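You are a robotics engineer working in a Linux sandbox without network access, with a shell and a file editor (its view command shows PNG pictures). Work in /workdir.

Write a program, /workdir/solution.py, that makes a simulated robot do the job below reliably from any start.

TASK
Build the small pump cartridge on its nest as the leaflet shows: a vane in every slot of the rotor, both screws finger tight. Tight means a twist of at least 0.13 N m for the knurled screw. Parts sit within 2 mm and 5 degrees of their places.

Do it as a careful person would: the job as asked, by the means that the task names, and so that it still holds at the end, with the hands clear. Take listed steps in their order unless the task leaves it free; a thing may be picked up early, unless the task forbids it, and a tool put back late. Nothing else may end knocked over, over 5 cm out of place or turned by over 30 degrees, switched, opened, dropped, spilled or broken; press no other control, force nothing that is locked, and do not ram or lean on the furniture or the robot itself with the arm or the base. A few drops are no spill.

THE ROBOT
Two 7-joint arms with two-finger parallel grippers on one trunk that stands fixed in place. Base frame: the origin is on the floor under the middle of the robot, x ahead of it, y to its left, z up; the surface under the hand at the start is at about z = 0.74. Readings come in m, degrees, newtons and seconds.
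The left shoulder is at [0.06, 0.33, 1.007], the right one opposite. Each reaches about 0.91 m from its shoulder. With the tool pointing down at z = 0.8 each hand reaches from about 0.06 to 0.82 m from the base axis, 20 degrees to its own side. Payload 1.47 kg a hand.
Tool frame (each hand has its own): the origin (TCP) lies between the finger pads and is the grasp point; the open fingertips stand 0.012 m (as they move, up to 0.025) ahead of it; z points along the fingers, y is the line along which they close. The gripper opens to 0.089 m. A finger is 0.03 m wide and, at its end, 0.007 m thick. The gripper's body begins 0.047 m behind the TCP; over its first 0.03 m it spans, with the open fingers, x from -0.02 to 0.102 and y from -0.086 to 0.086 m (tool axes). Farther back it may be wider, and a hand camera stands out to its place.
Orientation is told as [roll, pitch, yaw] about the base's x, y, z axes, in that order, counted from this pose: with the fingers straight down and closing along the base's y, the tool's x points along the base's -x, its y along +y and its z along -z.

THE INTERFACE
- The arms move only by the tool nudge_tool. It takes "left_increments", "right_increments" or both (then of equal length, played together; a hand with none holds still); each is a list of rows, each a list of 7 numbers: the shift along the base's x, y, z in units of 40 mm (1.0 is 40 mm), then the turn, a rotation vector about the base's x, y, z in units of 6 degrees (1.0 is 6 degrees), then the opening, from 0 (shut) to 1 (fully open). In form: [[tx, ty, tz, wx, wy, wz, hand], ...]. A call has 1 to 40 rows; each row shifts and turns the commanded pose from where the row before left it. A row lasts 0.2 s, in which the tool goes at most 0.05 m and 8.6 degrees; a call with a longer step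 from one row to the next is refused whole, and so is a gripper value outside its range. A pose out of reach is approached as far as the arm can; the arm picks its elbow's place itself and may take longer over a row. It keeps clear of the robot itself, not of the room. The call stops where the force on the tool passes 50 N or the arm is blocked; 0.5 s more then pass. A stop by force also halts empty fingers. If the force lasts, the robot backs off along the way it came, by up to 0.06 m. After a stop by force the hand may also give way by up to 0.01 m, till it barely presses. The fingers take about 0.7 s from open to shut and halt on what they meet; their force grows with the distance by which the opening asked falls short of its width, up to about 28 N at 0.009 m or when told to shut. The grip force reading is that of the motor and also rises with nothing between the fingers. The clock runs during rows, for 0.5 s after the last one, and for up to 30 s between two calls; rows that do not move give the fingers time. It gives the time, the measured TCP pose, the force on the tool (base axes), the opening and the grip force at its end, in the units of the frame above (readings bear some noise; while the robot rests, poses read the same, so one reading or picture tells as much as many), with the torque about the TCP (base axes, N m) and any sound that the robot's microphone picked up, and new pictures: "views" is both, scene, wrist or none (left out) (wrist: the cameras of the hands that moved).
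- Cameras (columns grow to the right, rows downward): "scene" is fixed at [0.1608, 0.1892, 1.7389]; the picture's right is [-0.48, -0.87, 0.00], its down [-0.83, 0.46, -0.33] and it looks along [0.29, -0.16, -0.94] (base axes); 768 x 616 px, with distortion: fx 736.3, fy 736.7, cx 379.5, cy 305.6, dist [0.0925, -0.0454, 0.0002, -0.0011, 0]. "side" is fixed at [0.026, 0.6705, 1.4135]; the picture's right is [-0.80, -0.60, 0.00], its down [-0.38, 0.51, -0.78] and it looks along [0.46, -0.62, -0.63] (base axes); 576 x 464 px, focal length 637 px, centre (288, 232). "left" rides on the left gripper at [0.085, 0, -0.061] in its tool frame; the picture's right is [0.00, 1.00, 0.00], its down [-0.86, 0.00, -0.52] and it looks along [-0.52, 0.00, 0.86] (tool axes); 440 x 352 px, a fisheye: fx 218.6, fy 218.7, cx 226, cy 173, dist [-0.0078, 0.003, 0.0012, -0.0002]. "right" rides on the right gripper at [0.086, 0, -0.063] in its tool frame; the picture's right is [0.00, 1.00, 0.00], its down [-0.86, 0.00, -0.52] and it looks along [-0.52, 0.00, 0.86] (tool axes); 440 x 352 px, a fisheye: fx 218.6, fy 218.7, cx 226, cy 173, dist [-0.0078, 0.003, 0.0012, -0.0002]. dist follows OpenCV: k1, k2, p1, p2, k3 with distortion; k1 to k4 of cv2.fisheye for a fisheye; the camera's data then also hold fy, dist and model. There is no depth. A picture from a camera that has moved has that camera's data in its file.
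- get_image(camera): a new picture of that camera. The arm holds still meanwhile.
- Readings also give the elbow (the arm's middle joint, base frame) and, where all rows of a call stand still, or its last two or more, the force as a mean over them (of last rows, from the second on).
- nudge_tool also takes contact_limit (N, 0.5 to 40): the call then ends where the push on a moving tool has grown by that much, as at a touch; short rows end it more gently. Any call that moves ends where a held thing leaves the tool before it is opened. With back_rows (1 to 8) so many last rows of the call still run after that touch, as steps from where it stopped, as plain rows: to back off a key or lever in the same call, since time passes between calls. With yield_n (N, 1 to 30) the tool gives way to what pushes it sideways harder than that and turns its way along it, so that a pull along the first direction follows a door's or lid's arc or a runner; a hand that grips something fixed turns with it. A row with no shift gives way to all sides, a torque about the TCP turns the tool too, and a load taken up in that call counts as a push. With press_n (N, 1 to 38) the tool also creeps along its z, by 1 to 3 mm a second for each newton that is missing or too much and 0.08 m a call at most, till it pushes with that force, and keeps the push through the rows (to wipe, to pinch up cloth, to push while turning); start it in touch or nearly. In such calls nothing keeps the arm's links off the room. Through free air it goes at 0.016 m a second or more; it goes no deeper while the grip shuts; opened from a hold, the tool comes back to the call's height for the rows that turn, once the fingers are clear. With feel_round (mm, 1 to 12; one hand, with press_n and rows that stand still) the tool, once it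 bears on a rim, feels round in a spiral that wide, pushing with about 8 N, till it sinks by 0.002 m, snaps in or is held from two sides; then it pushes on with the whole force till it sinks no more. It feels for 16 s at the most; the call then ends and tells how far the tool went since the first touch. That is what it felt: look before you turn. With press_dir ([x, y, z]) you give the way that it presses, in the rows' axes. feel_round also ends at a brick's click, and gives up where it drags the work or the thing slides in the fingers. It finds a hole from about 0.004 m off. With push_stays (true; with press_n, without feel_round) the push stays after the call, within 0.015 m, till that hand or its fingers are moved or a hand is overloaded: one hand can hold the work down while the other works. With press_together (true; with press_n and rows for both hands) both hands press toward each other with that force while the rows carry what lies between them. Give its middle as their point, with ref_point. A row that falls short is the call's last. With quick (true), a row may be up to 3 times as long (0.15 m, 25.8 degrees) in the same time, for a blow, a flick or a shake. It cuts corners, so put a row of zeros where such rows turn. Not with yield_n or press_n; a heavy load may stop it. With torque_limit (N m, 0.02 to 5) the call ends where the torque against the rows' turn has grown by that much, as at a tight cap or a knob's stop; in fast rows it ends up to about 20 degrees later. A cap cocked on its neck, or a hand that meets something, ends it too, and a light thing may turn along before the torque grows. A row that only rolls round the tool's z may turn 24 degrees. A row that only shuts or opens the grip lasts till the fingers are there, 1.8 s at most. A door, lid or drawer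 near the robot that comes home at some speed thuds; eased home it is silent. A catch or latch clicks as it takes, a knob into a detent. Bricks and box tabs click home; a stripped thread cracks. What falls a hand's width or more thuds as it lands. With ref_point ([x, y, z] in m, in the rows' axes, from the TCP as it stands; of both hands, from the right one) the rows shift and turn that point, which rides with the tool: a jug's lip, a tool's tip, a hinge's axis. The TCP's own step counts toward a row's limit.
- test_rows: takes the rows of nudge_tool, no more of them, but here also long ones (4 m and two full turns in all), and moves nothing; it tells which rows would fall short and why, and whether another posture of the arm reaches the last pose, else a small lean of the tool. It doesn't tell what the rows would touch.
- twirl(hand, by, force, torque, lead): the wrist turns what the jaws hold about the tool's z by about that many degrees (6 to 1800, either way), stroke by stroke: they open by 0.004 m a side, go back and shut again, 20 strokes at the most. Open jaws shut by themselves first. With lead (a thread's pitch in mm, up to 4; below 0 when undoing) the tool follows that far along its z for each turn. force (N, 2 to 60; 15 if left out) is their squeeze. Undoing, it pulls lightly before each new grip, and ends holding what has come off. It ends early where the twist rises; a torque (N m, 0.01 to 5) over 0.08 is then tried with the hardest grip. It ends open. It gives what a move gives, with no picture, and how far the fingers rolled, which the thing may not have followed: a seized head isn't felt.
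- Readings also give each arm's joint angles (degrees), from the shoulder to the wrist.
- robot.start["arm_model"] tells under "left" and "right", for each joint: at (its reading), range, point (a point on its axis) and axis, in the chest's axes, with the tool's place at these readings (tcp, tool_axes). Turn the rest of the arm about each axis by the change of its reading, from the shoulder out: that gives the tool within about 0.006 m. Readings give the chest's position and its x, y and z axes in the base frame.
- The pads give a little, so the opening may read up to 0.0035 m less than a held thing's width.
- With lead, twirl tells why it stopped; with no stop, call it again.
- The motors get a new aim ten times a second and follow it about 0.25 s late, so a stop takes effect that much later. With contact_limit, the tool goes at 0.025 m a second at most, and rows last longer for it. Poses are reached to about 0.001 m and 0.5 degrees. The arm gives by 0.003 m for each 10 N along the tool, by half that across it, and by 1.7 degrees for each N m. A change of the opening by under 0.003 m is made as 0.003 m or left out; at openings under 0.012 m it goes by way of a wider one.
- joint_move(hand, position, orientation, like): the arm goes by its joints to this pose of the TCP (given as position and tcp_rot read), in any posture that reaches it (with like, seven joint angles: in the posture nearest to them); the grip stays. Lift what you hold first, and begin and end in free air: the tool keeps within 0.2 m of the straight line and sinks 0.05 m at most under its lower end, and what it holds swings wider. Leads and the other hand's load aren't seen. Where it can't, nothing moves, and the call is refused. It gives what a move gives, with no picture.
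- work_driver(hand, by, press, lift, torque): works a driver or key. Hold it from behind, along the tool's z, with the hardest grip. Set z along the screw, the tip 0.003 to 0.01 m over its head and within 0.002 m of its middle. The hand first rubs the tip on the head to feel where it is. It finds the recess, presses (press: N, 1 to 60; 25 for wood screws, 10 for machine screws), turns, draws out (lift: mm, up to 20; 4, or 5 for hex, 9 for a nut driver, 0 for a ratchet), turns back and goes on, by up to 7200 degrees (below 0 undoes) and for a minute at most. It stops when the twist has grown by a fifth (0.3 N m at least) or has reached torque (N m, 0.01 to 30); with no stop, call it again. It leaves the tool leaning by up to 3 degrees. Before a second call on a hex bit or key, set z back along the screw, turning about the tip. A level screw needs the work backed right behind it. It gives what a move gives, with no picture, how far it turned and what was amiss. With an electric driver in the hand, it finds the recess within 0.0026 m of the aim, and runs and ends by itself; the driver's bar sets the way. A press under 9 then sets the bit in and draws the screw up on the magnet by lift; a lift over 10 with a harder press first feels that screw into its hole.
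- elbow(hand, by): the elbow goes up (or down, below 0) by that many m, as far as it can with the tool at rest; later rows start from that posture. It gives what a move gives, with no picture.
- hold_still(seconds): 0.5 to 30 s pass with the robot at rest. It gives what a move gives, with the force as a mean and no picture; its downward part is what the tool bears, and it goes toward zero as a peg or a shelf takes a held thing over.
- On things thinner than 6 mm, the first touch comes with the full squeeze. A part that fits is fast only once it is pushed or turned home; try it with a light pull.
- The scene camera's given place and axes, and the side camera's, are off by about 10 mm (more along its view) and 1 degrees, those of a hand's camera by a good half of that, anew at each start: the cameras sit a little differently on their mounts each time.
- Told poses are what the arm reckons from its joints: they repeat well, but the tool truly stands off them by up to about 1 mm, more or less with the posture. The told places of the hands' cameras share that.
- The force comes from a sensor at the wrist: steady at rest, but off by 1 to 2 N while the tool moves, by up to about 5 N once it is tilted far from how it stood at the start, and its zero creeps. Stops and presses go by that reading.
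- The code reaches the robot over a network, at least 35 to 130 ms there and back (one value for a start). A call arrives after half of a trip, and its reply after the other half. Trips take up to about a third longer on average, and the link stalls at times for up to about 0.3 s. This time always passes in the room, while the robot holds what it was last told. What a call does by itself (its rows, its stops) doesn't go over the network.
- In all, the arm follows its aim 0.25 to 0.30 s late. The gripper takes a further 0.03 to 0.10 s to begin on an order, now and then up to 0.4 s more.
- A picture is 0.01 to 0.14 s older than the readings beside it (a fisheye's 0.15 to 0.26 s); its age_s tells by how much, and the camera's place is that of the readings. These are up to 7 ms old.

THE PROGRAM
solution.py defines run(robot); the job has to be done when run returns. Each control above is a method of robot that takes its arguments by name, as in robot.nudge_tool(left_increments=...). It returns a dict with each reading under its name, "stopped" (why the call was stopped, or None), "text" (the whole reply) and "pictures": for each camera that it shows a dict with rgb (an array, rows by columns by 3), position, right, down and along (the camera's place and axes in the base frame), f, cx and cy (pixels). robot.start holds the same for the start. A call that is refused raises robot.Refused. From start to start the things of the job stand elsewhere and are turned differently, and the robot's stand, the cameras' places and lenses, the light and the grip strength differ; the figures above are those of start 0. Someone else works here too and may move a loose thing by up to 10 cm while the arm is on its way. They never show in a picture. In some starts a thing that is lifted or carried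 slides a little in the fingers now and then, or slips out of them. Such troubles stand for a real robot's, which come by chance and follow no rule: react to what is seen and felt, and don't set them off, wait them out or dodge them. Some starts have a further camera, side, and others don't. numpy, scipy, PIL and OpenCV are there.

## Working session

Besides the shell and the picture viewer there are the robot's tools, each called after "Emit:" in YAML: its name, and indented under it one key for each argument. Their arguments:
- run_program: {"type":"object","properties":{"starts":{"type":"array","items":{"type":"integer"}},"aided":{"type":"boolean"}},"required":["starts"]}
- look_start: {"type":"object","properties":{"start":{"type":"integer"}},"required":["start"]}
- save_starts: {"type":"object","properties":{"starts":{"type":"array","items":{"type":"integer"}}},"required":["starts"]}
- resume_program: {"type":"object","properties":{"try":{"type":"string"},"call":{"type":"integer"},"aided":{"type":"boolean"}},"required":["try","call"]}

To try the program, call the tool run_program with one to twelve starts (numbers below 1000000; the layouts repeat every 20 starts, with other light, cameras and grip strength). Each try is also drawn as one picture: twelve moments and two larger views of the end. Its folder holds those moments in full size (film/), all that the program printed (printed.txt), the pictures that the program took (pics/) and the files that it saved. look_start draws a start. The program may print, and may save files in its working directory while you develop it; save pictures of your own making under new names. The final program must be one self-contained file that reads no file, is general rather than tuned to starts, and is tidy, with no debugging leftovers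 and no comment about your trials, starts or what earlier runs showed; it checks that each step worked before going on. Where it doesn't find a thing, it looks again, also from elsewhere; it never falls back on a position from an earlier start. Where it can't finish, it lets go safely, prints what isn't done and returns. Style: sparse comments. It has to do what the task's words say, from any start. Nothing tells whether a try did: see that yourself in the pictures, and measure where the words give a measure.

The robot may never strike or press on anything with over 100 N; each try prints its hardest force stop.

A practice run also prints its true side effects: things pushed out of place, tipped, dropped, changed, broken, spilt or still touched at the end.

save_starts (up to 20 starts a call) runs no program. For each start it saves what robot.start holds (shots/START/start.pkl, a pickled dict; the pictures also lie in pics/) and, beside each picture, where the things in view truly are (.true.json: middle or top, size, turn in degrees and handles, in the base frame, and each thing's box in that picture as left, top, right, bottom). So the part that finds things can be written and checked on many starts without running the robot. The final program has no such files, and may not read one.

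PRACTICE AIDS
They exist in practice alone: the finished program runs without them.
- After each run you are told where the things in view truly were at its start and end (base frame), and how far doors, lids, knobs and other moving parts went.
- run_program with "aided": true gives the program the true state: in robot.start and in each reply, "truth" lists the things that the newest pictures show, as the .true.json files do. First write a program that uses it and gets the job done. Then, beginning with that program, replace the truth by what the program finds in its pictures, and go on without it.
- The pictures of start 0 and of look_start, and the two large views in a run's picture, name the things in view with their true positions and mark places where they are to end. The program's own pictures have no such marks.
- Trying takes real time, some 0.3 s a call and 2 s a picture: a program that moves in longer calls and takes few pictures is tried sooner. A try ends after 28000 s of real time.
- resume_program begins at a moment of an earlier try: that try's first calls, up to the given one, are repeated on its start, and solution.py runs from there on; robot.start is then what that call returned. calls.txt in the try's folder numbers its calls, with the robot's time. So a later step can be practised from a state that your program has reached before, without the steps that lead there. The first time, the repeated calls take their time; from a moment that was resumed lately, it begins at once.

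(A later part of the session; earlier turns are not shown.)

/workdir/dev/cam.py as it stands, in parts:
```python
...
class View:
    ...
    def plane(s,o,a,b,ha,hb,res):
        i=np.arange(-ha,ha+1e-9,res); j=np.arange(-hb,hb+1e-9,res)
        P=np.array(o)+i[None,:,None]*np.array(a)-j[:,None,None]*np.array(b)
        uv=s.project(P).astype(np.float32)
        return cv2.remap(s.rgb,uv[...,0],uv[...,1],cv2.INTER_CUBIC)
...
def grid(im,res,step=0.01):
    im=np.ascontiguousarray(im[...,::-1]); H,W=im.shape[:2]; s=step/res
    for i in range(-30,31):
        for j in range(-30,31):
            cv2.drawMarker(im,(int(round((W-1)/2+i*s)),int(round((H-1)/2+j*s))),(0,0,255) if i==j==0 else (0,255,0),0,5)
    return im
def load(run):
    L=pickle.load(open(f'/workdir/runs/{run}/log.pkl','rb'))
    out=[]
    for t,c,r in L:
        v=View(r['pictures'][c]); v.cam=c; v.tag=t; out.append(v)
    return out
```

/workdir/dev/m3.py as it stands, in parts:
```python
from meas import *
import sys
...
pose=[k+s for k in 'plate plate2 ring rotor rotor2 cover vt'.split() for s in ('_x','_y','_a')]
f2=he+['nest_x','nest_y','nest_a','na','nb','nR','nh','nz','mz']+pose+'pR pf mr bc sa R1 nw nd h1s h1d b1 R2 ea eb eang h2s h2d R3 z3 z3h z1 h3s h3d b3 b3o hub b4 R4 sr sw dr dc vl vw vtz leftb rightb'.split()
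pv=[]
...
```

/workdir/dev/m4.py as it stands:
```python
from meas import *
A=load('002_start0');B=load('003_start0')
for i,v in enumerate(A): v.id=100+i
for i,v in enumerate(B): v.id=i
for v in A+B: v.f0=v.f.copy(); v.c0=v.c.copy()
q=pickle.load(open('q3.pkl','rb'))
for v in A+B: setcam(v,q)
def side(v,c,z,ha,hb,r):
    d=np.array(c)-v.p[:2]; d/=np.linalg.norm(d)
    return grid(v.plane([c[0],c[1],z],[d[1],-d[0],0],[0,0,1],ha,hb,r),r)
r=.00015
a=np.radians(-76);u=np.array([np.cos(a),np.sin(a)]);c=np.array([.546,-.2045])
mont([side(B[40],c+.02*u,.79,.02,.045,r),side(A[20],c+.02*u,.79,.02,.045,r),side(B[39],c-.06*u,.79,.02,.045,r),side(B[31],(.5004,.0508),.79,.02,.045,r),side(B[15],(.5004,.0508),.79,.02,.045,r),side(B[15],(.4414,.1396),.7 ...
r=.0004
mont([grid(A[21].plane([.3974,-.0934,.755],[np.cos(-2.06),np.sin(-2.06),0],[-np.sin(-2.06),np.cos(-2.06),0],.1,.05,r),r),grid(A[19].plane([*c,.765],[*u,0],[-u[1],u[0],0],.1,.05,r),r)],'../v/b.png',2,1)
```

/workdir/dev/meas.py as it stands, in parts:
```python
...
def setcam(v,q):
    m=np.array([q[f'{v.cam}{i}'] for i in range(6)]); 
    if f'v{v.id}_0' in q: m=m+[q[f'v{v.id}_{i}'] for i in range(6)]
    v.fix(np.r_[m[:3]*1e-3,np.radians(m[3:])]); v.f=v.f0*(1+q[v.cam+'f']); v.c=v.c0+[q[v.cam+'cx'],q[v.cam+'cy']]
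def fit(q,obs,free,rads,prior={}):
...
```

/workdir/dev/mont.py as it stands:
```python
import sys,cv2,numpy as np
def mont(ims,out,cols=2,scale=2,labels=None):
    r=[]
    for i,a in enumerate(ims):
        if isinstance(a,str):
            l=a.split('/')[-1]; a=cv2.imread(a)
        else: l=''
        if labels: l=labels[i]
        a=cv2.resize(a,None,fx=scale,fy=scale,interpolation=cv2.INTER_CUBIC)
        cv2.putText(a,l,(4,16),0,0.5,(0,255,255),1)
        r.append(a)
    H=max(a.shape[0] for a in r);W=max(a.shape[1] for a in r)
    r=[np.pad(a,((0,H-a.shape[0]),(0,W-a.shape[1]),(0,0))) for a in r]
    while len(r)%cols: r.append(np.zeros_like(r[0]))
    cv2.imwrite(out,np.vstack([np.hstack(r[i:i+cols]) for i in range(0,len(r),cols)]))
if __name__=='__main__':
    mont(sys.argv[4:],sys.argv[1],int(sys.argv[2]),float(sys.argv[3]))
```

View /workdir/v/a.png

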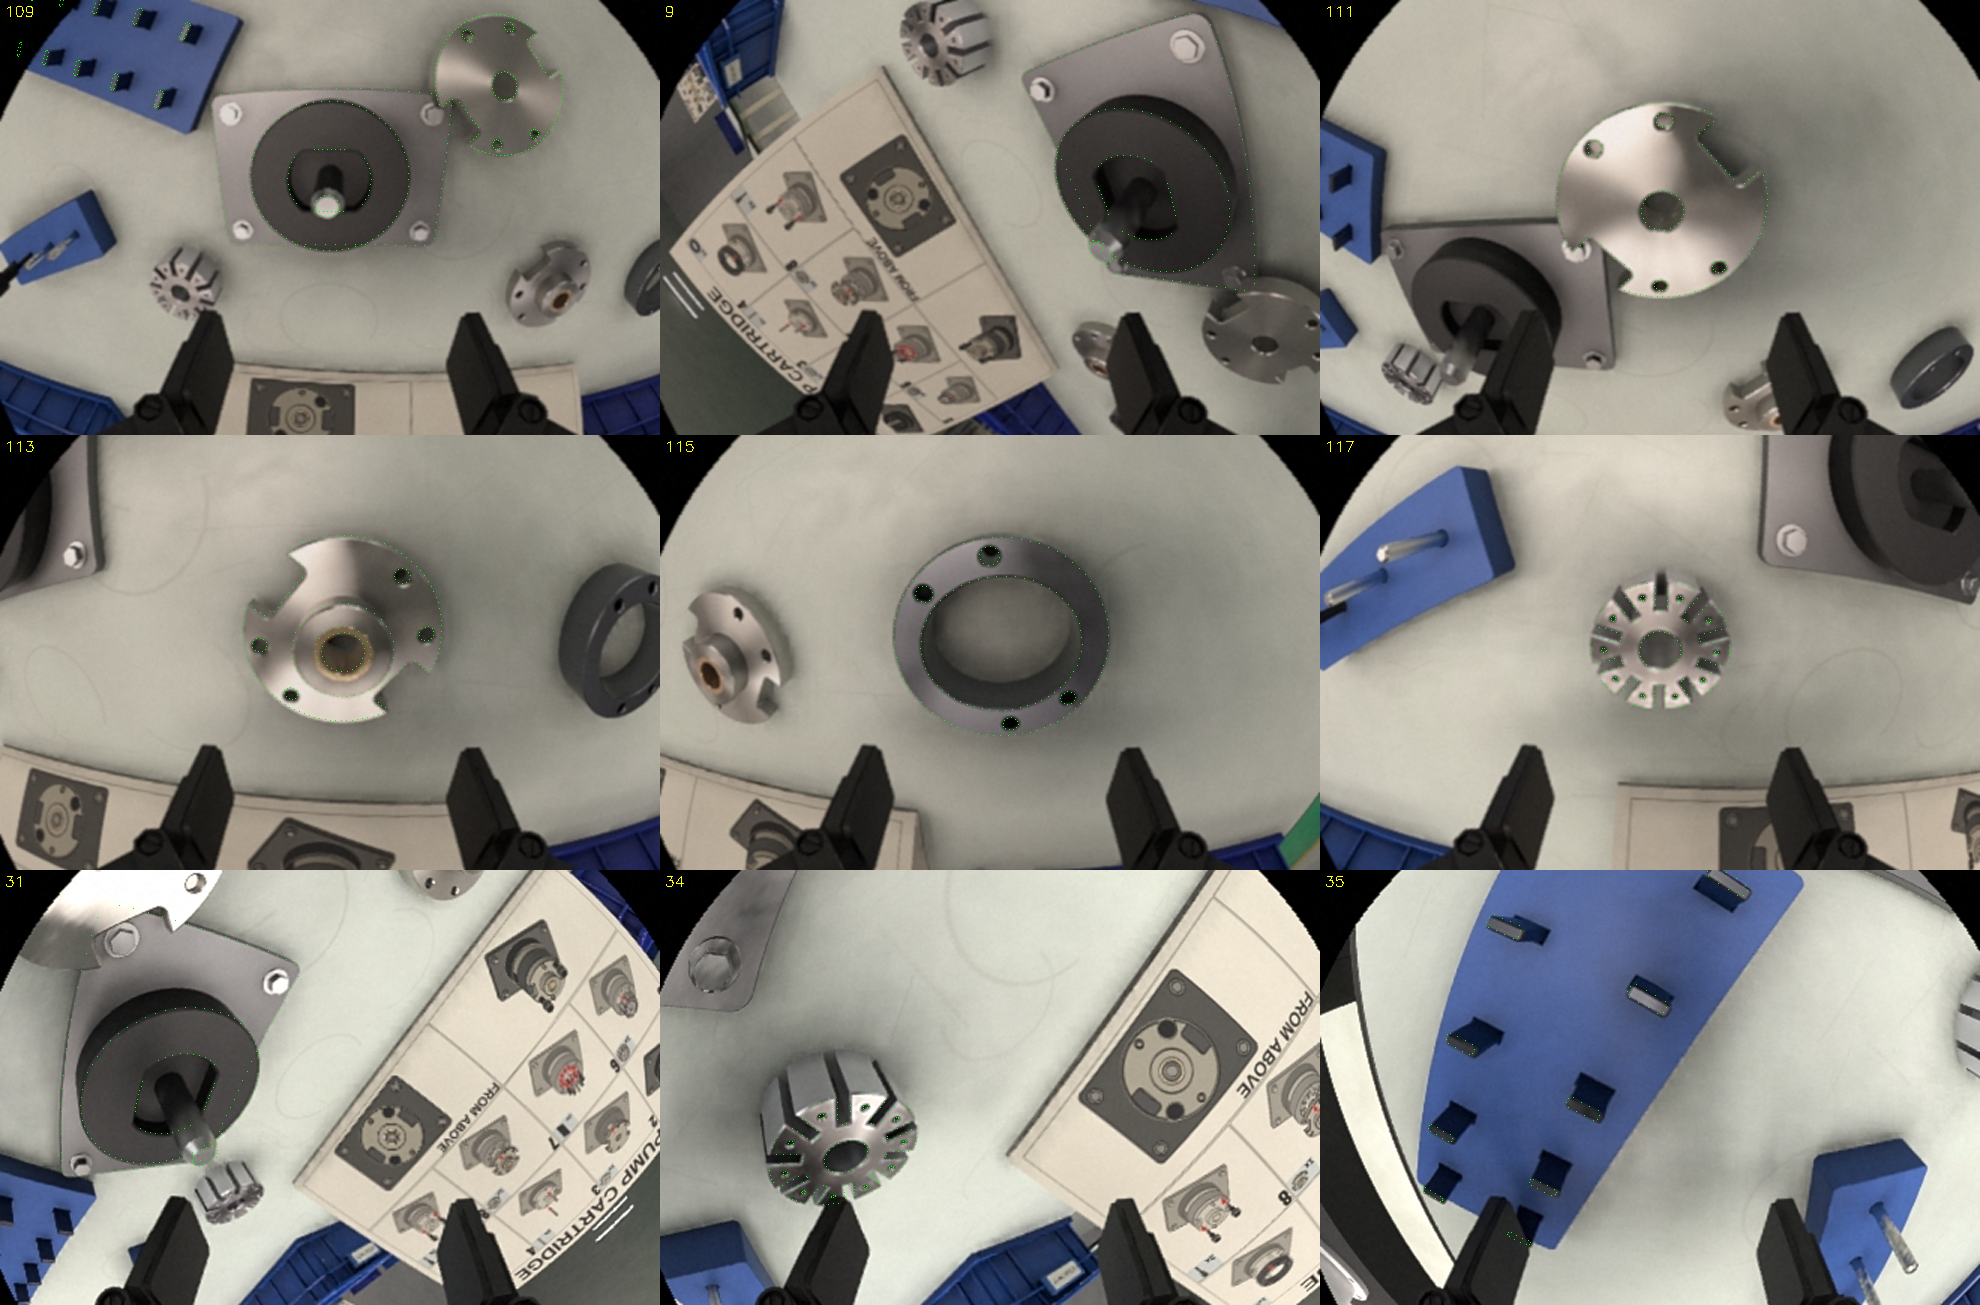

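View /workdir/v/b.png

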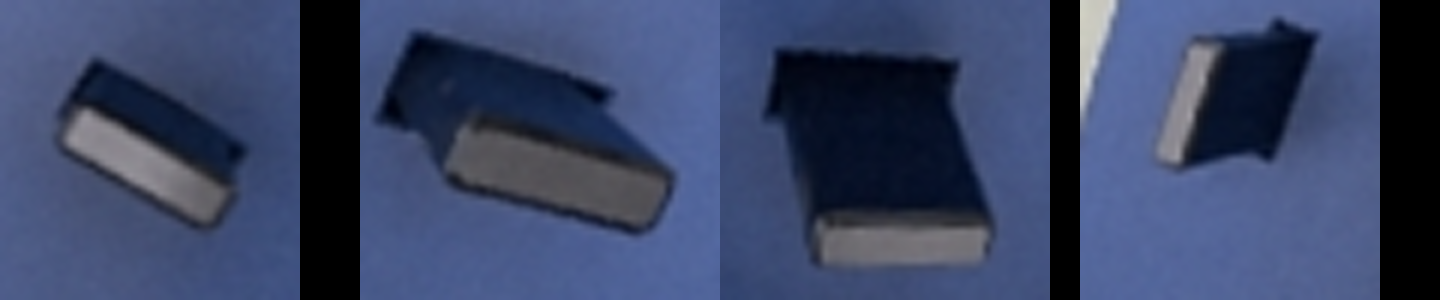

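```bash
cd /workdir/dev; rm -f ../v/*.png; sed -i 's/^from meas import \*/from meas import */; s/A=load(.002_start0.)/A=[v for v in load("002_start0") if v.cam!="scene"]/' m3.py m4.py; python3 m3.py 1 l| tail -3; python3 m3.py 2.2| tail -3;  python3 m3.py 1| tail -3; sed -i 's/A\[20\]/A[19]/; s/A\[21\]/A[21]/' m4.py; python3 m4.py
```

```text
1.5 med 0.252 12635
left0=-1.078 left1=2.720 left2=-15.164 left3=-0.439 left4=0.087 left5=-0.584 right0=8.413 right1=-1.048 right2=-2.552 right3=-0.547 right4=-0.361 right5=0.194 nest_x=500.400 nest_y=50.933 nest_a=-90.019 na=69.792 nb=49.808 nR=43.620 nh=27.338 nz=8.075 mz=63.369 plate_x=439.542 plate_y=147.713 plate_a=-45.472 plate2_x=441.693 plate2_y=140.048 plate2_a=-50.908 ring_x=578.168 ring_y=389.956 ring_a=141.911 rotor_x=582.271 rotor_y=-59.272 rotor_a=71.416 rotor2_x=586.767 rotor2_y=-56.691 rotor2_a=71.401 cover_x=587.244 cover_y=235.870 cover_a=-130.359 vt_x=397.643 vt_y=-93.782 vt_a=-28.270 pR=22.938 pf=18.024 mr=5.387 bc=35.275 sa=45.042 R1=41.672 nw=13.109 nd=28.384 h1s=3.064 h1d=3.088 b1=8.332 R2=41.767 ea=30.839 eb=27.760 eang=136.694 h2s=3.055 h2d=2.862 R3=41.615 z3=12.012 z3h=26.186 z1=21.095 h3s=3.167 h3d=2.849 b3=7.832 b3o=7.832 hub=18.767 b4=7.784 R4=26.609 sr=15.546 sw=2.112 dr=0.900 dc=21.513 vl=5.045 vw=1.467 vtz=28.554 leftb=0.304 rightb=0.302 leftf=-0.007 leftcx=-0.035 leftcy=-0.731 rightf=-0.004 rightcx=-0.157 rightcy=-0.497
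[0.191 0.208 0.118 0.045 0.041 0.017]
1.5 med 0.235 12690
left0=-0.978 left1=2.644 left2=-16.425 left3=-0.628 left4=0.062 left5=-0.593 right0=8.519 right1=-1.066 right2=-3.152 right3=-0.664 right4=-0.342 right5=0.197 nest_x=500.438 nest_y=50.905 nest_a=-90.023 na=69.727 nb=49.785 nR=43.462 nh=27.808 nz=8.036 mz=63.230 plate_x=439.583 plate_y=147.612 plate_a=-45.575 plate2_x=441.816 plate2_y=139.999 plate2_a=-51.043 ring_x=578.111 ring_y=389.990 ring_a=142.197 rotor_x=582.166 rotor_y=-59.279 rotor_a=71.374 rotor2_x=586.765 rotor2_y=-56.772 rotor2_a=71.444 cover_x=587.264 cover_y=235.947 cover_a=-130.400 vt_x=397.639 vt_y=-93.667 vt_a=-28.298 pR=23.184 pf=18.238 mr=5.226 bc=35.298 sa=45.106 R1=41.570 nw=13.337 nd=28.207 h1s=3.339 h1d=3.401 b1=8.529 R2=41.848 ea=31.122 eb=27.859 eang=135.379 h2s=3.697 h2d=3.514 R3=41.540 z3=11.838 z3h=25.966 z1=21.075 h3s=3.582 h3d=3.250 b3=8.088 b3o=8.090 hub=18.702 b4=8.030 R4=26.552 sr=15.294 sw=2.323 dr=1.169 dc=21.507 vl=5.001 vw=1.431 vtz=28.662 leftb=0.366 rightb=0.342
[0.187 0.21  0.125 0.046 0.04  0.02 ]
1.5 med 0.258 12624
left0=-0.973 left1=2.832 left2=-16.562 left3=-0.594 left4=0.055 left5=-0.597 right0=8.545 right1=-0.933 right2=-3.260 right3=-0.645 right4=-0.350 right5=0.197 nest_x=500.418 nest_y=50.939 nest_a=-90.031 na=69.705 nb=49.775 nR=43.618 nh=27.403 nz=8.119 mz=63.490 plate_x=439.575 plate_y=147.637 plate_a=-45.535 plate2_x=441.797 plate2_y=140.034 plate2_a=-50.894 ring_x=578.078 ring_y=389.879 ring_a=141.946 rotor_x=582.232 rotor_y=-59.281 rotor_a=71.397 rotor2_x=586.731 rotor2_y=-56.721 rotor2_a=71.384 cover_x=587.207 cover_y=235.943 cover_a=-130.340 vt_x=397.647 vt_y=-93.672 vt_a=-28.297 pR=22.972 pf=18.058 mr=5.354 bc=35.263 sa=45.033 R1=41.606 nw=13.181 nd=28.343 h1s=3.138 h1d=3.180 b1=8.358 R2=41.913 ea=30.858 eb=27.793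 eang=136.247 h2s=3.026 h2d=2.809 R3=41.582 z3=12.007 z3h=26.213 z1=21.150 h3s=3.310 h3d=2.859 b3=7.903 b3o=7.904 hub=18.817 b4=7.817 R4=26.568 sr=15.508 sw=2.137 dr=0.934 dc=21.514 vl=5.021 vw=1.468 vtz=28.634 leftb=0.248 rightb=0.271
[0.188 0.206 0.124 0.045 0.041 0.019]
```

View /workdir/v/a.png

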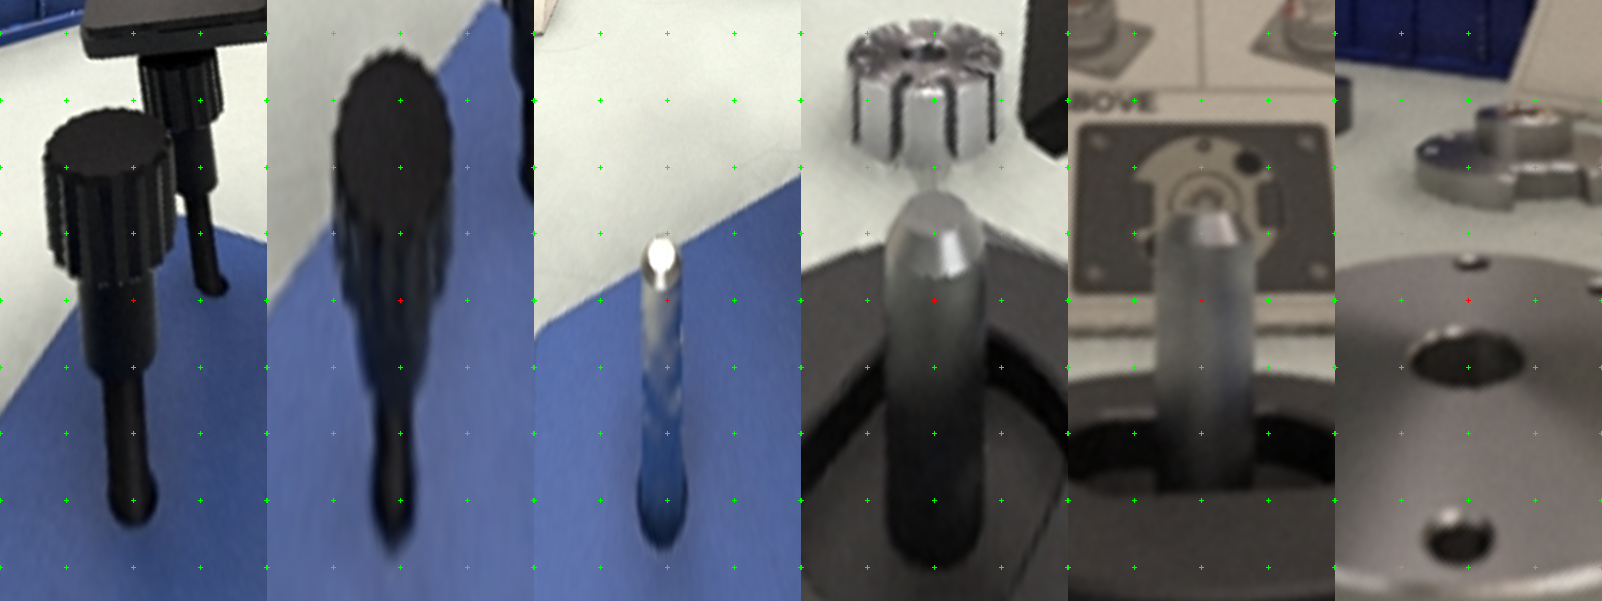

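View /workdir/v/b.png

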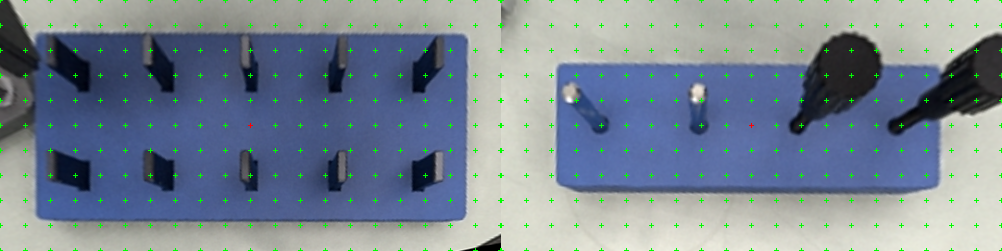

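```bash
cd /workdir/dev; sed 's/ leftb rightb//; s/^on=/q["leftb"]=q["rightb"]=0.\non=/; s/q3.pkl/q3b.pkl/' m3.py > m3b.py; python3 m3b.py 1 | tail -3
```

```text
1.5 med 0.246 12626
left0=-0.887 left1=2.933 left2=-16.388 left3=-0.542 left4=0.032 left5=-0.613 right0=8.484 right1=-0.767 right2=-3.097 right3=-0.564 right4=-0.336 right5=0.210 nest_x=500.428 nest_y=50.930 nest_a=-90.031 na=69.502 nb=49.686 nR=43.884 nh=27.242 nz=8.528 mz=63.356 plate_x=439.564 plate_y=147.631 plate_a=-45.642 plate2_x=441.803 plate2_y=140.045 plate2_a=-50.917 ring_x=578.109 ring_y=389.942 ring_a=142.037 rotor_x=582.229 rotor_y=-59.272 rotor_a=71.415 rotor2_x=586.776 rotor2_y=-56.825 rotor2_a=71.326 cover_x=587.312 cover_y=235.998 cover_a=-130.284 vt_x=397.666 vt_y=-93.644 vt_a=-28.264 pR=23.200 pf=18.294 mr=5.155 bc=35.274 sa=45.031 R1=41.442 nw=13.391 nd=28.094 h1s=3.406 h1d=3.489 b1=8.615 R2=42.013 ea=30.825 eb=27.684 eang=132.631 h2s=3.222 h2d=3.124 R3=41.463 z3=12.150 z3h=26.092 z1=21.221 h3s=3.526 h3d=3.245 b3=8.076 b3o=8.076 hub=18.993 b4=8.063 R4=26.416 sr=15.248 sw=2.349 dr=1.193 dc=21.494 vl=4.923 vw=1.260 vtz=28.848
[0.187 0.219 0.124 0.047 0.042 0.019]
```

```bash
cd /workdir/dev; rm -f ../v/*.png; cat > m5.py <<'EOF'
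from meas import *
A=[v for v in load("002_start0") if v.cam!="scene"];B=load('003_start0')
for i,v in enumerate(A): v.id=100+i
for i,v in enumerate(B): v.id=i
for v in A+B: v.f0=v.f.copy(); v.c0=v.c.copy()
q=pickle.load(open('q3b.pkl','rb'))
q.update(va=37.5,vb=86,vz=15,ta=76,tb=25,tz=24,kz=73.5,kr=9.2,pt_x=546,pt_y=-204)
obs=[(v,'vtray','vt') for v in A[20:22]+B[35:39]+A[8:10]+B[22:25]]+[(v,'vanes','vt') for v in A[20:22]+B[35:39]]+[(v,n,'pt') for v in A[18:20]+A[16:18]+B[39:42]+B[35:36] for n in ('ptray','pins')]
f='va vb vz ta tb tz kz kr pr pz pt_x pt_y pt_a vt_x vt_y vt_a'.split()
fit(q,obs,f,[5,4,3,2,2,2,1.5]); print(' '.join(f'{k}={q[k]:.2f}' for k in f))
s=pickle.load(open('../shots/0/start.pkl','rb'))
for c in('left','right'):
    v=View(s['pictures'][c]); R=Rot.from_euler('xyz',s[c+'_tcp_rot'],degrees=True).as_matrix()@np.diag([-1,1,-1.]); t=R.T@(v.p0-s[c+'_position']); Rc=R.T@v.R0
    print(c,t,Rc.round(3).tolist())
ims=[]
for v in [A[19]]+B[42:47]:
    v.R0=Rc;v.p0=t;v.id=999; setcam(v,q)
    ims.append(grid(v.plane([.015,0,0],[0,1,0],[0,0,1],.08,.04,.0003),.0003))
print(v.p)
mont(ims,'../v/a.png',3,1)
EOF
python3 m5.py | tail -5
```

```text
1.5 med 0.345 1684
va=38.15 vb=87.99 vz=12.78 ta=77.94 tb=24.86 tz=22.58 kz=75.71 kr=8.97 pr=2.07 pz=57.94 pt_x=545.89 pt_y=-203.53 pt_a=-76.38 vt_x=397.58 vt_y=-93.64 vt_a=-28.25
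left [ 0.08420808  0.0009     -0.06185312] [[0.0, -0.856, -0.517], [1.0, -0.0, 0.002], [-0.002, -0.517, 0.856]]
right [ 0.08599079  0.00039065 -0.06265095] [[0.001, -0.856, -0.516], [1.0, -0.0, 0.002], [-0.002, -0.516, 0.856]]
[ 0.0882528  0.0088694 -0.0649219]
```

View /workdir/v/a.png

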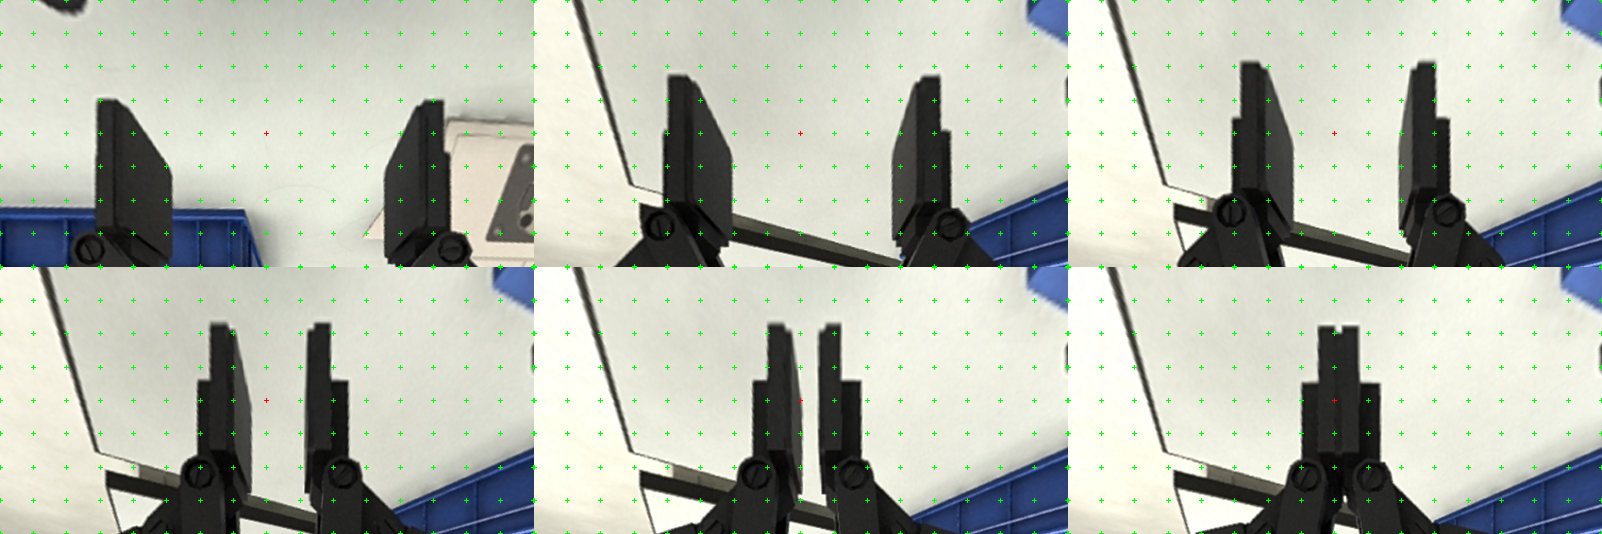

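```bash
mkdir -p /workdir/src; cd /workdir/src; cat > a_shapes.py <<'EOF'
"""Builds the small pump cartridge on its nest. Lengths are in mm, angles in degrees."""
import itertools
import math

import cv2
import numpy as np
from scipy.spatial.transform import Rotation

TABLE = 740.0
UP = np.array([0.0, 0.0, 1.0])


# ---------------------------------------------------------------- frames

def turn(vector):
    return Rotation.from_rotvec(np.asarray(vector, float), degrees=True).as_matrix()


def frame(position=(0, 0, 0), rotation=np.eye(3)):
    pose = np.eye(4)
    pose[:3, :3], pose[:3, 3] = rotation, position
    return pose


def flat(x=0.0, y=0.0, z=0.0, yaw=0.0):
    return frame((x, y, z), turn((0, 0, yaw)))


def twist(six):
    return frame(six[:3], turn(six[3:6]))


def untwist(pose):
    return np.r_[pose[:3, 3], Rotation.from_matrix(pose[:3, :3]).as_rotvec(degrees=True)]


def inverse(pose):
    return frame(-pose[:3, :3].T @ pose[:3, 3], pose[:3, :3].T)


def apply(pose, points):
    return np.asarray(points, float) @ pose[:3, :3].T + pose[:3, 3]


def shifted(pose, by):
    return frame(pose[:3, 3] + by, pose[:3, :3])


def bearing(vector):
    return math.degrees(math.atan2(vector[1], vector[0]))


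def yaw_of(pose):
    return bearing(pose[:3, 0])


def lean_of(pose):
    return math.degrees(math.acos(np.clip(pose[2, 2], -1, 1)))


def polar(radius, angle):
    return np.array([radius * math.cos(math.radians(angle)), radius * math.sin(math.radians(angle)), 0.0])


def wrap(angle, period=360.0):
    return (angle + period / 2) % period - period / 2


def apart(a, b):
    return float(np.hypot(*(a[:2, 3] - b[:2, 3])))


# ---------------------------------------------------------------- the parts, as edges (point, tangent)

def arc(radius, z, count, centre=(0, 0), span=(0, 360), minor=None):
    a = np.radians(span[0] + (span[1] - span[0]) * (np.arange(count) + 0.5) / count)
    minor = minor or radius
    along = np.stack([-radius * np.sin(a), minor * np.cos(a), 0 * a], 1)
    points = np.stack([centre[0] + radius * np.cos(a), centre[1] + minor * np.sin(a), z + 0 * a], 1)
    return np.hstack([points, along / np.linalg.norm(along, axis=1, keepdims=True)])


def line(a, b, count):
    a, b = np.array(a, float), np.array(b, float)
    steps = (np.arange(count)[:, None] + 0.5) / count
    return np.hstack([a + steps * (b - a), np.tile((b - a) / np.linalg.norm(b - a), (count, 1))])


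def moved(pose, edges):
    return np.hstack([apply(pose, edges[:, :3]), edges[:, 3:] @ pose[:3, :3].T])


def around(count, *edges):
    return np.vstack([moved(flat(yaw=360 * k / count), np.vstack(edges)) for k in range(count)])


def rectangle(a, b, z, counts, corner):
    return around(2, line((a - corner, b, z), (corner - a, b, z), counts[0]),
                  line((a, corner - b, z), (a, b - corner, z), counts[1]))


class Shape:
    """Sharp edges, upright cylinders (x, y, radius, foot, top) whose flanks show, and those that hide."""

    def __init__(self, edges, period, flanks=(), solids=()):
        self.edges, self.period = np.vstack(edges), period
        self.flanks, self.solids = list(flanks), list(solids)
        self.radius = np.hypot(*self.edges[:, :2].T).max()

    def seen_from(self, eye):
        edges = [self.edges]
        for x, y, radius, foot, top in self.flanks:
            distance = max(np.hypot(eye[0] - x, eye[1] - y), radius + 1e-3)
            for sign in (-1, 1):
                at = polar(radius, bearing(eye - (x, y, 0)) + sign * math.degrees(math.acos(radius / distance)))
                edges.append(line(at + (x, y, foot), at + (x, y, top), max(2, int((top - foot) / 2))))
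        edges = np.vstack(edges)
        return edges[~hidden(edges[:, :3], eye, self.solids)]


def hidden(points, eye, solids):
    result = np.zeros(len(points), bool)
    ray = eye - points
    rise = np.where(np.abs(ray[:, 2]) < 1e-6, 1e-6, ray[:, 2])
    for x, y, radius, foot, top in solids:
        ends = np.sort([(foot - points[:, 2]) / rise, (top - 0.3 - points[:, 2]) / rise], axis=0)
        offset = points[:, :2] - (x, y)
        nearest = -(offset * ray[:, :2]).sum(1) / np.maximum((ray[:, :2] ** 2).sum(1), 1e-9)
        at = np.clip(nearest, np.maximum(ends[0], 0), ends[1])
        result |= (ends[1] > 0) & (np.hypot(*(offset + at[:, None] * ray[:, :2]).T) < radius - 0.2)
    return result


RIM, HOLE_CIRCLE = 41.5, 35.3
DOWEL_ANGLES, SCREW_ANGLES = (90, 270), (45, 225)


def holes(z, radius):
    return around(2, *[arc(radius, z, 12, polar(HOLE_CIRCLE, a)) for a in (45, 90)])


def notched_rim(z):
    return around(2, arc(RIM, z, 36, span=(21, 159)), line((29.5, 13.4, z), (38, 13.4, z), 4),
                  line((28.1, -11, z), (28.1, 11, z), 8), line((38, -13.4, z), (29.5, -13.4, z), 4))


NEST = Shape([rectangle(69.7, 49.8, 8.1, (28, 20), 7), arc(43.7, 27.5, 70), arc(5.2, 63.4, 12),
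              around(2, arc(23.2, 27.5, 10, span=(-42, 42)), line((11, 18.3, 27.5), (-11, 18.3, 27.5), 8))],
             180, flanks=[(0, 0, 43.7, 10, 26)], solids=[(0, 0, 43.7, 8, 27.5), (0, 0, 7.5, 27.5, 61)])
PLATE = Shape([notched_rim(21.1), holes(21.1, 3.4), arc(8.6, 21.1, 20)], 180)
RING = Shape([arc(RIM, 24, 80), moved(flat(yaw=135), arc(30.8, 24, 56, minor=27.7)), holes(24, 3.3)],
             180, flanks=[(0, 0, RIM, 2, 22)])
ROTOR = Shape([arc(8.05, 24, 20),
               around(10, arc(26.4, 24, 4, span=(8, 28)), line((17, 2.35, 24), (25.5, 2.35, 24), 4),
                      line((25.5, -2.35, 24), (17, -2.35, 24), 4), line((15.25, -1, 24), (15.25, 1, 24), 2))], 36)
COVER = Shape([notched_rim(12.1), holes(12.1, 3.4), arc(8.07, 26.1, 20), arc(18.9, 26.1, 32)],
              180, solids=[(0, 0, 19.0, 12, 26.1)])

VANE_POCKETS = [flat(x, y, 5) for x in (-20, 20) for y in (-68, -34, 0, 34, 68)]
DOWEL_POCKETS = [flat(x, 0, 5) for x in (-60, -20)]
SCREW_POCKETS = [flat(x, 0, 5) for x in (20, 60)]
VANE_TOP = rectangle(5.0, 1.4, 23.8, (4, 2), 0.6)
VANE_TRAY = Shape([rectangle(38.1, 88, 12.8, (14, 34), 4)] + [moved(p, VANE_TOP) for p in VANE_POCKETS], 180)
PIN_TRAY = Shape([rectangle(78, 24.9, 22.6, (32, 10), 4)]
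                 + [arc(2.1, 58, 8, p[:2, 3]) for p in DOWEL_POCKETS]
                 + [arc(9.0, 75.7, 20, p[:2, 3]) for p in SCREW_POCKETS], 360)
EOF
cat > b_vision.py <<'EOF'


# ---------------------------------------------------------------- pictures

class View:
    def __init__(self, picture, mount=np.eye(4)):
        u, _, vt = np.linalg.svd(np.column_stack([picture[k] for k in ("right", "down", "along")]))
        self.told = frame(1000 * np.asarray(picture["position"], float), u @ vt)
        self.pose = self.told @ mount
        self.focal = np.array([picture["f"], picture.get("fy", picture["f"])], float)
        self.centre = np.array([picture["cx"], picture["cy"]], float)
        self.lens = np.r_[np.asarray(picture.get("dist", []), float), np.zeros(5)]
        self.fisheye = picture.get("model") == "fisheye"
        rgb = np.asarray(picture["rgb"], np.float32)
        self.rgb = rgb * (160 / max(np.percentile(rgb, 70), 20)).astype(np.float32)
        self.usable = np.zeros(rgb.shape[:2], np.uint8)
        self.usable[4:-4, 4:-4] = 1
        if self.fisheye:
            rows, columns = np.indices(rgb.shape[:2])
            self.usable[np.hypot(columns - self.centre[0], rows - self.centre[1]) > self.focal[0]] = 0

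    def pixels(self, local):
        k = self.lens
        if self.fisheye:
            r = np.hypot(local[..., 0], local[..., 1]) + 1e-9
            t = np.arctan2(r, local[..., 2])
            t2 = t * t
            scale = t * (1 + t2 * (k[0] + t2 * (k[1] + t2 * (k[2] + t2 * k[3])))) / r
            return local[..., :2] * scale[..., None] * self.focal + self.centre
        x, y = (np.clip(local[..., i] / np.maximum(local[..., 2], 1), -1, 1) for i in (0, 1))
        r2 = x * x + y * y
        scale = 1 + r2 * (k[0] + r2 * (k[1] + r2 * k[4]))
        return self.centre + self.focal * np.stack([x * scale + 2 * k[2] * x * y + k[3] * (r2 + 2 * x * x),
                                                    y * scale + k[2] * (r2 + 2 * y * y) + 2 * k[3] * x * y], -1)

    def project(self, points):
        return self.pixels(apply(inverse(self.pose), points))

    def shows(self, pixels):
        limit = np.array(self.usable.shape[::-1]) - 1
        index = np.clip(np.round(pixels), 0, limit).astype(int)
        return self.usable[index[..., 1], index[..., 0]] > 0

    def sample(self, pixels, method=cv2.INTER_LINEAR):
        pixels = pixels.astype(np.float32)
        return cv2.remap(self.rgb, pixels[..., 0], pixels[..., 1], method, borderMode=cv2.BORDER_REPLICATE)

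    def mask(self, points, margin=2):
        hull = cv2.convexHull(np.round(self.project(points)).astype(np.int32))
        cv2.fillConvexPoly(self.usable, hull, 0)
        cv2.polylines(self.usable, [hull], True, 0, 2 * margin + 1)

    def plan(self, centre, z, half, step):
        """The picture laid on a level plane: columns run along x, rows along y."""
        x, y = np.meshgrid(*[centre[i] + step * np.arange(-half[i], half[i] + 1) for i in (0, 1)])
        pixels = self.project(np.stack([x, y, z + 0 * x], -1))
        return self.sample(pixels), self.shows(pixels)


def edge_field(picture, valid, soft=4.0):
    """Edge directions as doubled angles, so that it does not matter which side is the brighter."""
    picture = cv2.GaussianBlur(picture, (0, 0), 0.8)
    gx, gy = (cv2.Sobel(picture, cv2.CV_32F, *order) / 8 for order in ((1, 0), (0, 1)))
    field = np.dstack([(gx * gx - gy * gy).mean(2), 2 * (gx * gy).mean(2)])
    return field * (valid / (np.linalg.norm(field, axis=2) + soft * soft))[..., None].astype(np.float32)


def stamp(edges, half, step):
    kernel = np.zeros((2 * half + 1, 2 * half + 1, 2), np.float32)
    angle = 2 * np.arctan2(edges[:, 4], edges[:, 3])
    value = -np.stack([np.cos(angle), np.sin(angle)], 1)
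    at = edges[:, :2] / step + half
    low = np.floor(at).astype(int)
    for corner in itertools.product((0, 1), repeat=2):
        share = np.abs(1 - np.array(corner) - (at - low)).prod(1, keepdims=True)
        np.add.at(kernel, (low[:, 1] + corner[1], low[:, 0] + corner[0]), value * share)
    return kernel


def peaks(best, best_yaw, centre, step, z, gap, count):
    found = []
    for _ in range(count):
        row, column = np.unravel_index(best.argmax(), best.shape)
        x, y = np.array(centre[:2]) + step * (np.array([column, row]) - np.array(best.shape[::-1]) // 2)
        found.append((float(best[row, column]), flat(x, y, z, best_yaw[row, column])))
        cv2.circle(best, (int(column), int(row)), int(gap / step), -1.0, -1)
    return found


def search(view, shape, centre, reach, step, z=TABLE, yaws=None, count=1):
    """The best level poses of a shape within reach of a centre, each with its score."""
    half = int(shape.radius / step) + 2
    window = np.ceil(np.broadcast_to(reach, 2) / step).astype(int)
    if yaws is None:
        yaws = np.linspace(0, shape.period, int(math.radians(shape.period) * shape.radius / step / 2) + 1, False)
    layers = [(edge_field(*view.plan(centre, z + height, window + half, step)),
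               shape.edges[np.abs(shape.edges[:, 2] - height) < 1e-6])
              for height in np.unique(shape.edges[:, 2].round(6))]
    scores = np.array([sum(cv2.matchTemplate(field, stamp(moved(flat(yaw=yaw), edges), half, step), cv2.TM_CCORR)
                           for field, edges in layers) for yaw in yaws]) / len(shape.edges)
    return peaks(scores.max(0), np.asarray(yaws)[scores.argmax(0)], centre, step, z, 0.6 * shape.radius, count)


def search_blue(view, sides, height, centre, reach, step=2.5, count=2):
    """The best poses of a blue block that stands free on the bench."""
    margin = 10.0
    half = int((np.hypot(*sides) + 1.5 * margin) / step) + 1
    window = np.ceil(np.broadcast_to(reach, 2) / step).astype(int)
    picture, valid = view.plan(centre, TABLE + 0.7 * height, window + half, step)
    blueness = (picture[..., 2] - picture[..., 0]) / (picture[..., 2] + picture[..., 0] + 20)
    blue = (np.clip((blueness - np.median(blueness[valid]) - 0.08) / 0.1, 0, 1) * valid).astype(np.float32)
    x, y = step * (np.indices((2 * half + 1,) * 2)[::-1] - half)
    yaws, scores = np.arange(0, 180, 3.0), []
    for yaw in yaws:
        c, s = polar(1, yaw)[:2]
        outside = np.maximum(np.abs(c * x + s * y) - sides[0], np.abs(c * y - s * x) - sides[1])
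        inner, border = outside < 0, (outside > 2) & (outside < margin)
        kernel = inner / inner.sum() - border / border.sum()
        scores.append(cv2.matchTemplate(blue, kernel.astype(np.float32), cv2.TM_CCORR))
    scores = np.array(scores)
    return peaks(scores.max(0), yaws[scores.argmax(0)], centre, step, TABLE, 60, count)


def trace(view, edges, radius):
    """For edges in the camera's frame: the nearest edge in the picture, its normal and a weight."""
    at = view.pixels(edges[:, :3])
    along = view.pixels(edges[:, :3] + 0.05 * edges[:, 3:]) - at
    along /= np.linalg.norm(along, axis=1, keepdims=True) + 1e-12
    normal = np.stack([along[:, 1], -along[:, 0]], 1)
    steps = np.arange(-radius - 1, radius + 1.01, 0.25)
    across = at[:, None] + steps[None, :, None] * normal[:, None]
    profile = sum(view.sample(across + k * along[:, None], cv2.INTER_CUBIC) for k in (-0.8, 0, 0.8)) / 3
    slope = np.sqrt(((profile[:, 4:] - profile[:, :-4]) ** 2).mean(2))
    steps = steps[2:-2]
    crest = np.zeros(slope.shape, bool)
    crest[:, 1:-1] = (slope[:, 1:-1] >= slope[:, 2:]) & (slope[:, 1:-1] >= slope[:, :-2])
    merit = crest * np.sqrt(slope) * np.exp(-0.5 * (steps / (0.9 * radius)) ** 2)
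    rows, best = np.arange(len(at)), np.clip(merit.argmax(1), 1, len(steps) - 2)
    before, peak, after = (slope[rows, best + k] for k in (-1, 0, 1))
    offset = steps[best] + 0.25 * np.clip(0.5 * (before - after) / (before - 2 * peak + after - 1e-9), -1, 1)
    weight = crest[rows, best] * np.clip((peak - 3) / 12, 0, 1)
    return at + offset[:, None] * normal, normal, weight


def refine(sights, spread, radii, start=None):
    """Fits parameters (zero expected, within spread) so that shapes meet the edges in pictures.

    A sight is (view, shape, function from the parameters to the shape's pose in the camera's frame).
    Returns the parameters and the share of the visible edges that were met."""
    spread = np.asarray(spread, float)
    x = np.zeros(len(spread)) if start is None else np.array(start, float)
    share = 0.0
    for radius in radii:
        jacobians, misses, weights = [], [], []
        for view, shape, locate in sights:
            pose = locate(x)
            edges = shape.seen_from(inverse(pose)[:3, 3])
            edges = edges[view.shows(view.pixels(apply(pose, edges[:, :3])))]
            if len(edges) < 3:
                continue
            target, normal, weight = trace(view, moved(pose, edges), radius)
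            miss = [((view.pixels(apply(p, edges[:, :3])) - target) * normal).sum(1)
                    for p in [pose] + [locate(x + 1e-3 * unit) for unit in np.eye(len(x))]]
            jacobians.append((np.array(miss[1:]) - miss[0]).T / 1e-3)
            misses.append(miss[0])
            weights.append(weight)
        if not misses:
            return x, 0.0
        jacobian, miss, weight = np.vstack(jacobians), np.concatenate(misses), np.concatenate(weights)
        change = np.zeros(len(x))
        for _ in range(6):
            trust = weight / (1 + ((miss + jacobian @ change) / (0.3 * radius)) ** 2)
            change = -np.linalg.solve(jacobian.T @ (jacobian * trust[:, None]) + np.diag(spread ** -2.0),
                                      jacobian.T @ (trust * miss) + x / spread ** 2)
        x = x + change
        share = float(np.mean((np.abs(miss + jacobian @ change) < 0.7) & (weight > 0.15)))
    return x, share


def fit(view, shape, guess, spread, radii=(4, 3, 2, 1.5, 1.5)):
    """The pose of one shape near a guess; spread is (x, y, z, roll, pitch, yaw) in the shape's frame."""
    local = inverse(view.pose) @ guess
    x, share = refine([(view, shape, lambda x: local @ twist(x))], spread, radii)
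    return guess @ twist(x), share
EOF
cd ../dev; cat > lib.py <<'EOF'
import glob,pickle,json,time,sys
exec(compile(''.join(open(f).read() for f in sorted(glob.glob('/workdir/src/[a-y]_*.py'))),'src','exec'))
from mont import mont
def truth(i):
    th={}
    for f in sorted(glob.glob(f'/workdir/shots/{i}/pics/*.true.json')):
        for t in json.load(open(f))['things']: th[(t['name'],tuple(t['centre']))]=t
    out={}
    for t in th.values(): out.setdefault(t['name'].split()[-1],[]).append(np.r_[np.array(t['centre'])*1000,t['yaw']])
    return out
EOF
cat > t1.py <<'EOF'
from lib import *
for i in range(20):
    s=pickle.load(open(f'../shots/{i}/start.pkl','rb')); v=View(s['pictures']['scene']); T=truth(i); t0=time.time(); o=f'{i} '
    for n,sh in (('nest',NEST),('plate',PLATE),('ring',RING),('rotor',ROTOR),('cover',COVER)):
        r=search(v,sh,(570,100),(270,480),1.6,count=2)
        d=r[0][1][:2,3]-(T[n][0][:2] if n in T else 0)
        o+=f'{n} {r[0][0]:.2f}/{r[1][0]:.2f} {d.round().astype(int)} {wrap(yaw_of(r[0][1])-(T[n][0][3] if n in T else 0),sh.period):.0f}|'
    for n,sd,h in (('vane',(38,88),13),('dowel',(78,25),23)):
        r=search_blue(v,sd,h,(570,100),(270,480)); d=r[0][1][:2,3]-np.mean(T[n],0)[:2]
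        o+=f'{n} {r[0][0]:.2f}/{r[1][0]:.2f} {d.round().astype(int)}|'
    print(o,round(time.time()-t0))
EOF
python3 t1.py
```

```text
0 nest 0.39/0.31 [560 377] 61|plate 0.57/0.49 [129 233] 11|ring 0.72/0.32 [-11 -11] 3|rotor 0.38/0.20 [-6 -5] 1|cover 0.51/0.36 [-15 147] -85|vane 0.98/0.66 [-2 -6]|dowel 0.89/0.65 [  6 -42]| 7
1 nest 0.65/0.36 [508  -4] -90|plate 0.72/0.48 [ 5 -4] 0|ring 0.62/0.41 [13  0] 1|rotor 0.27/0.21 [ 191 -171] 0|cover 0.56/0.48 [ 10 -10] -1|vane 0.96/0.61 [12  5]|dowel 0.88/0.52 [-10 -33]| 7
2 nest 0.60/0.31 [604  84] 86|plate 0.75/0.57 [  4 -17] -1|ring 0.64/0.47 [  9 -18] -2|rotor 0.72/0.24 [  6 -15] -2|cover 0.61/0.55 [  6 -22] 1|vane 0.96/0.62 [  7 -15]|dowel 0.91/0.53 [  8 -55]| 7
3 nest 0.60/0.32 [544 124] -88|plate 0.77/0.60 [183  61] -1|ring 0.61/0.59 [ -38 -260] -56|rotor 0.74/0.25 [-4 23] 0|cover 0.79/0.39 [-6 24] -0|vane 0.99/0.54 [-5 21]|dowel 0.74/0.52 [  2 -16]| 7
4 nest 0.66/0.33 [613  54] -90|plate 0.65/0.47 [16  5] -1|ring 0.59/0.43 [16  6] 1|rotor 0.72/0.22 [13  7] 2|cover 0.43/0.36 [ 31 175] -38|vane 0.98/0.64 [10  5]|dowel 0.88/0.53 [  1 -34]| 7
5 nest 0.65/0.32 [639  46] -86|plate 0.59/0.56 [-9 -6] 0|ring 0.43/0.40 [158 -74] 54|rotor 0.80/0.23 [-11  -5] 0|cover 0.63/0.41 [ -9 -10] -3|vane 0.97/0.61 [-9  1]|dowel 0.96/0.53 [  5 -35]| 7
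6 nest 0.65/0.40 [564  55] -86|plate 0.84/0.82 [  26 -192] 89|ring 0.70/0.57 [11  8] 2|rotor 0.62/0.21 [12  5] -2|cover 0.73/0.59 [13  7] -1|vane 0.96/0.58 [17  5]|dowel 0.94/0.53 [ 27 -32]| 7
7 nest 0.29/0.29 [448 260] -18|plate 0.66/0.60 [  1 232] 59|ring 0.63/0.46 [  5 -15] -1|rotor 0.59/0.25 [  1 -12] 2|cover 0.66/0.40 [  6 -16] -0|vane 0.98/0.64 [ -1 -10]|dowel 0.88/0.52 [-10 -52]| 7
8 nest 0.43/0.30 [631  54] -90|plate 0.89/0.29 [-19   2] 0|ring 0.60/0.37 [  14 -294] -68|rotor 0.47/0.21 [-18   4] 0|cover 0.60/0.27 [-145 -328] -49|vane 0.98/0.65 [-20   4]|dowel 0.87/0.52 [ -3 -32]| 7
9 nest 0.36/0.34 [791   2] -90|plate 0.73/0.62 [13 -8] 1|ring 0.76/0.45 [ 9 -3] 1|rotor 0.54/0.22 [15 -5] 3|cover 0.51/0.49 [-61 159] 65|vane 0.97/0.67 [18 -9]|dowel 0.82/0.53 [ 30 -46]| 7
10 nest 0.71/0.33 [607 105] -90|plate 0.81/0.69 [8 3] 0|ring 0.71/0.54 [6 4] 0|rotor 0.78/0.19 [7 7] 2|cover 0.69/0.65 [-175 -196] 58|vane 0.97/0.60 [6 8]|dowel 0.90/0.53 [ 24 -28]| 7
11 nest 0.34/0.30 [432 -18] 0|plate 0.78/0.25 [5 4] -1|ring 0.46/0.27 [ -72 -366] 46|rotor 0.60/0.23 [1 3] -1|cover 0.58/0.24 [   8 -198] 42|vane 0.98/0.61 [5 5]|dowel 0.89/0.54 [  5 -34]| 7
12 nest 0.62/0.34 [480 -20] -88|plate 0.75/0.56 [193 140] 56|ring 0.72/0.42 [ 27 -20] 2|rotor 0.80/0.18 [ 30 -19] 2|cover 0.67/0.50 [ 28 -20] -1|vane 0.98/0.59 [ 33 -21]|dowel 0.95/0.55 [ 34 -60]| 7
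13 nest 0.67/0.39 [498  -9] -88|plate 0.80/0.54 [ 0 -8] 1|ring 0.70/0.50 [  2 -11] -2|rotor 0.29/0.22 [ -3 -11] 2|cover 0.52/0.48 [-118 -203] 48|vane 0.98/0.66 [-2 -7]|dowel 0.86/0.53 [ 10 -44]| 7
14 nest 0.71/0.38 [656 -39] -90|plate 0.75/0.69 [ 6 11] 1|ring 0.71/0.45 [ 7 10] 0|rotor 0.69/0.23 [ 6 12] -3|cover 0.66/0.52 [ 7 11] 2|vane 0.98/0.66 [ 7 13]|dowel 0.84/0.53 [-16 -20]| 7
15 nest 0.67/0.39 [653 111] -88|plate 0.77/0.69 [8 9] -1|ring 0.72/0.50 [2 4] -1|rotor 0.67/0.20 [5 7] 0|cover 0.69/0.62 [2 9] -0|vane 0.96/0.63 [ 8 15]|dowel 0.86/0.52 [-20 -18]| 7
16 nest 0.67/0.35 [543  58] -90|plate 0.54/0.54 [142  88] 37|ring 0.75/0.37 [-8  9] -2|rotor 0.36/0.28 [-8  8] 0|cover 0.57/0.48 [-7  8] 2|vane 0.98/0.64 [-7  8]|dowel 0.86/0.53 [ -4 -30]| 7
17 nest 0.65/0.44 [543 106] 88|plate 0.81/0.57 [-8  7] -0|ring 0.65/0.45 [-8  5] 0|rotor 0.63/0.23 [-6  8] 3|cover 0.50/0.46 [  34 -173] -73|vane 0.98/0.63 [-5  6]|dowel 0.87/0.53 [-12 -32]| 7
18 nest 0.62/0.37 [540   4] -88|plate 0.79/0.33 [-9  5] -1|ring 0.49/0.41 [-233 -322] 66|rotor 0.59/0.21 [-9  3] -3|cover 0.65/0.29 [ -86 -142] -72|vane 0.98/0.61 [-10   7]|dowel 0.90/0.53 [ -5 -34]| 7
19 nest 0.62/0.27 [506  68] -90|plate 0.55/0.50 [ 2 19] -2|ring 0.41/0.40 [213 108] 49|rotor 0.57/0.23 [ 7 19] 1|cover 0.55/0.37 [10 20] -3|vane 0.97/0.59 [ 2 14]|dowel 0.93/0.53 [ -6 -22]| 7
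```

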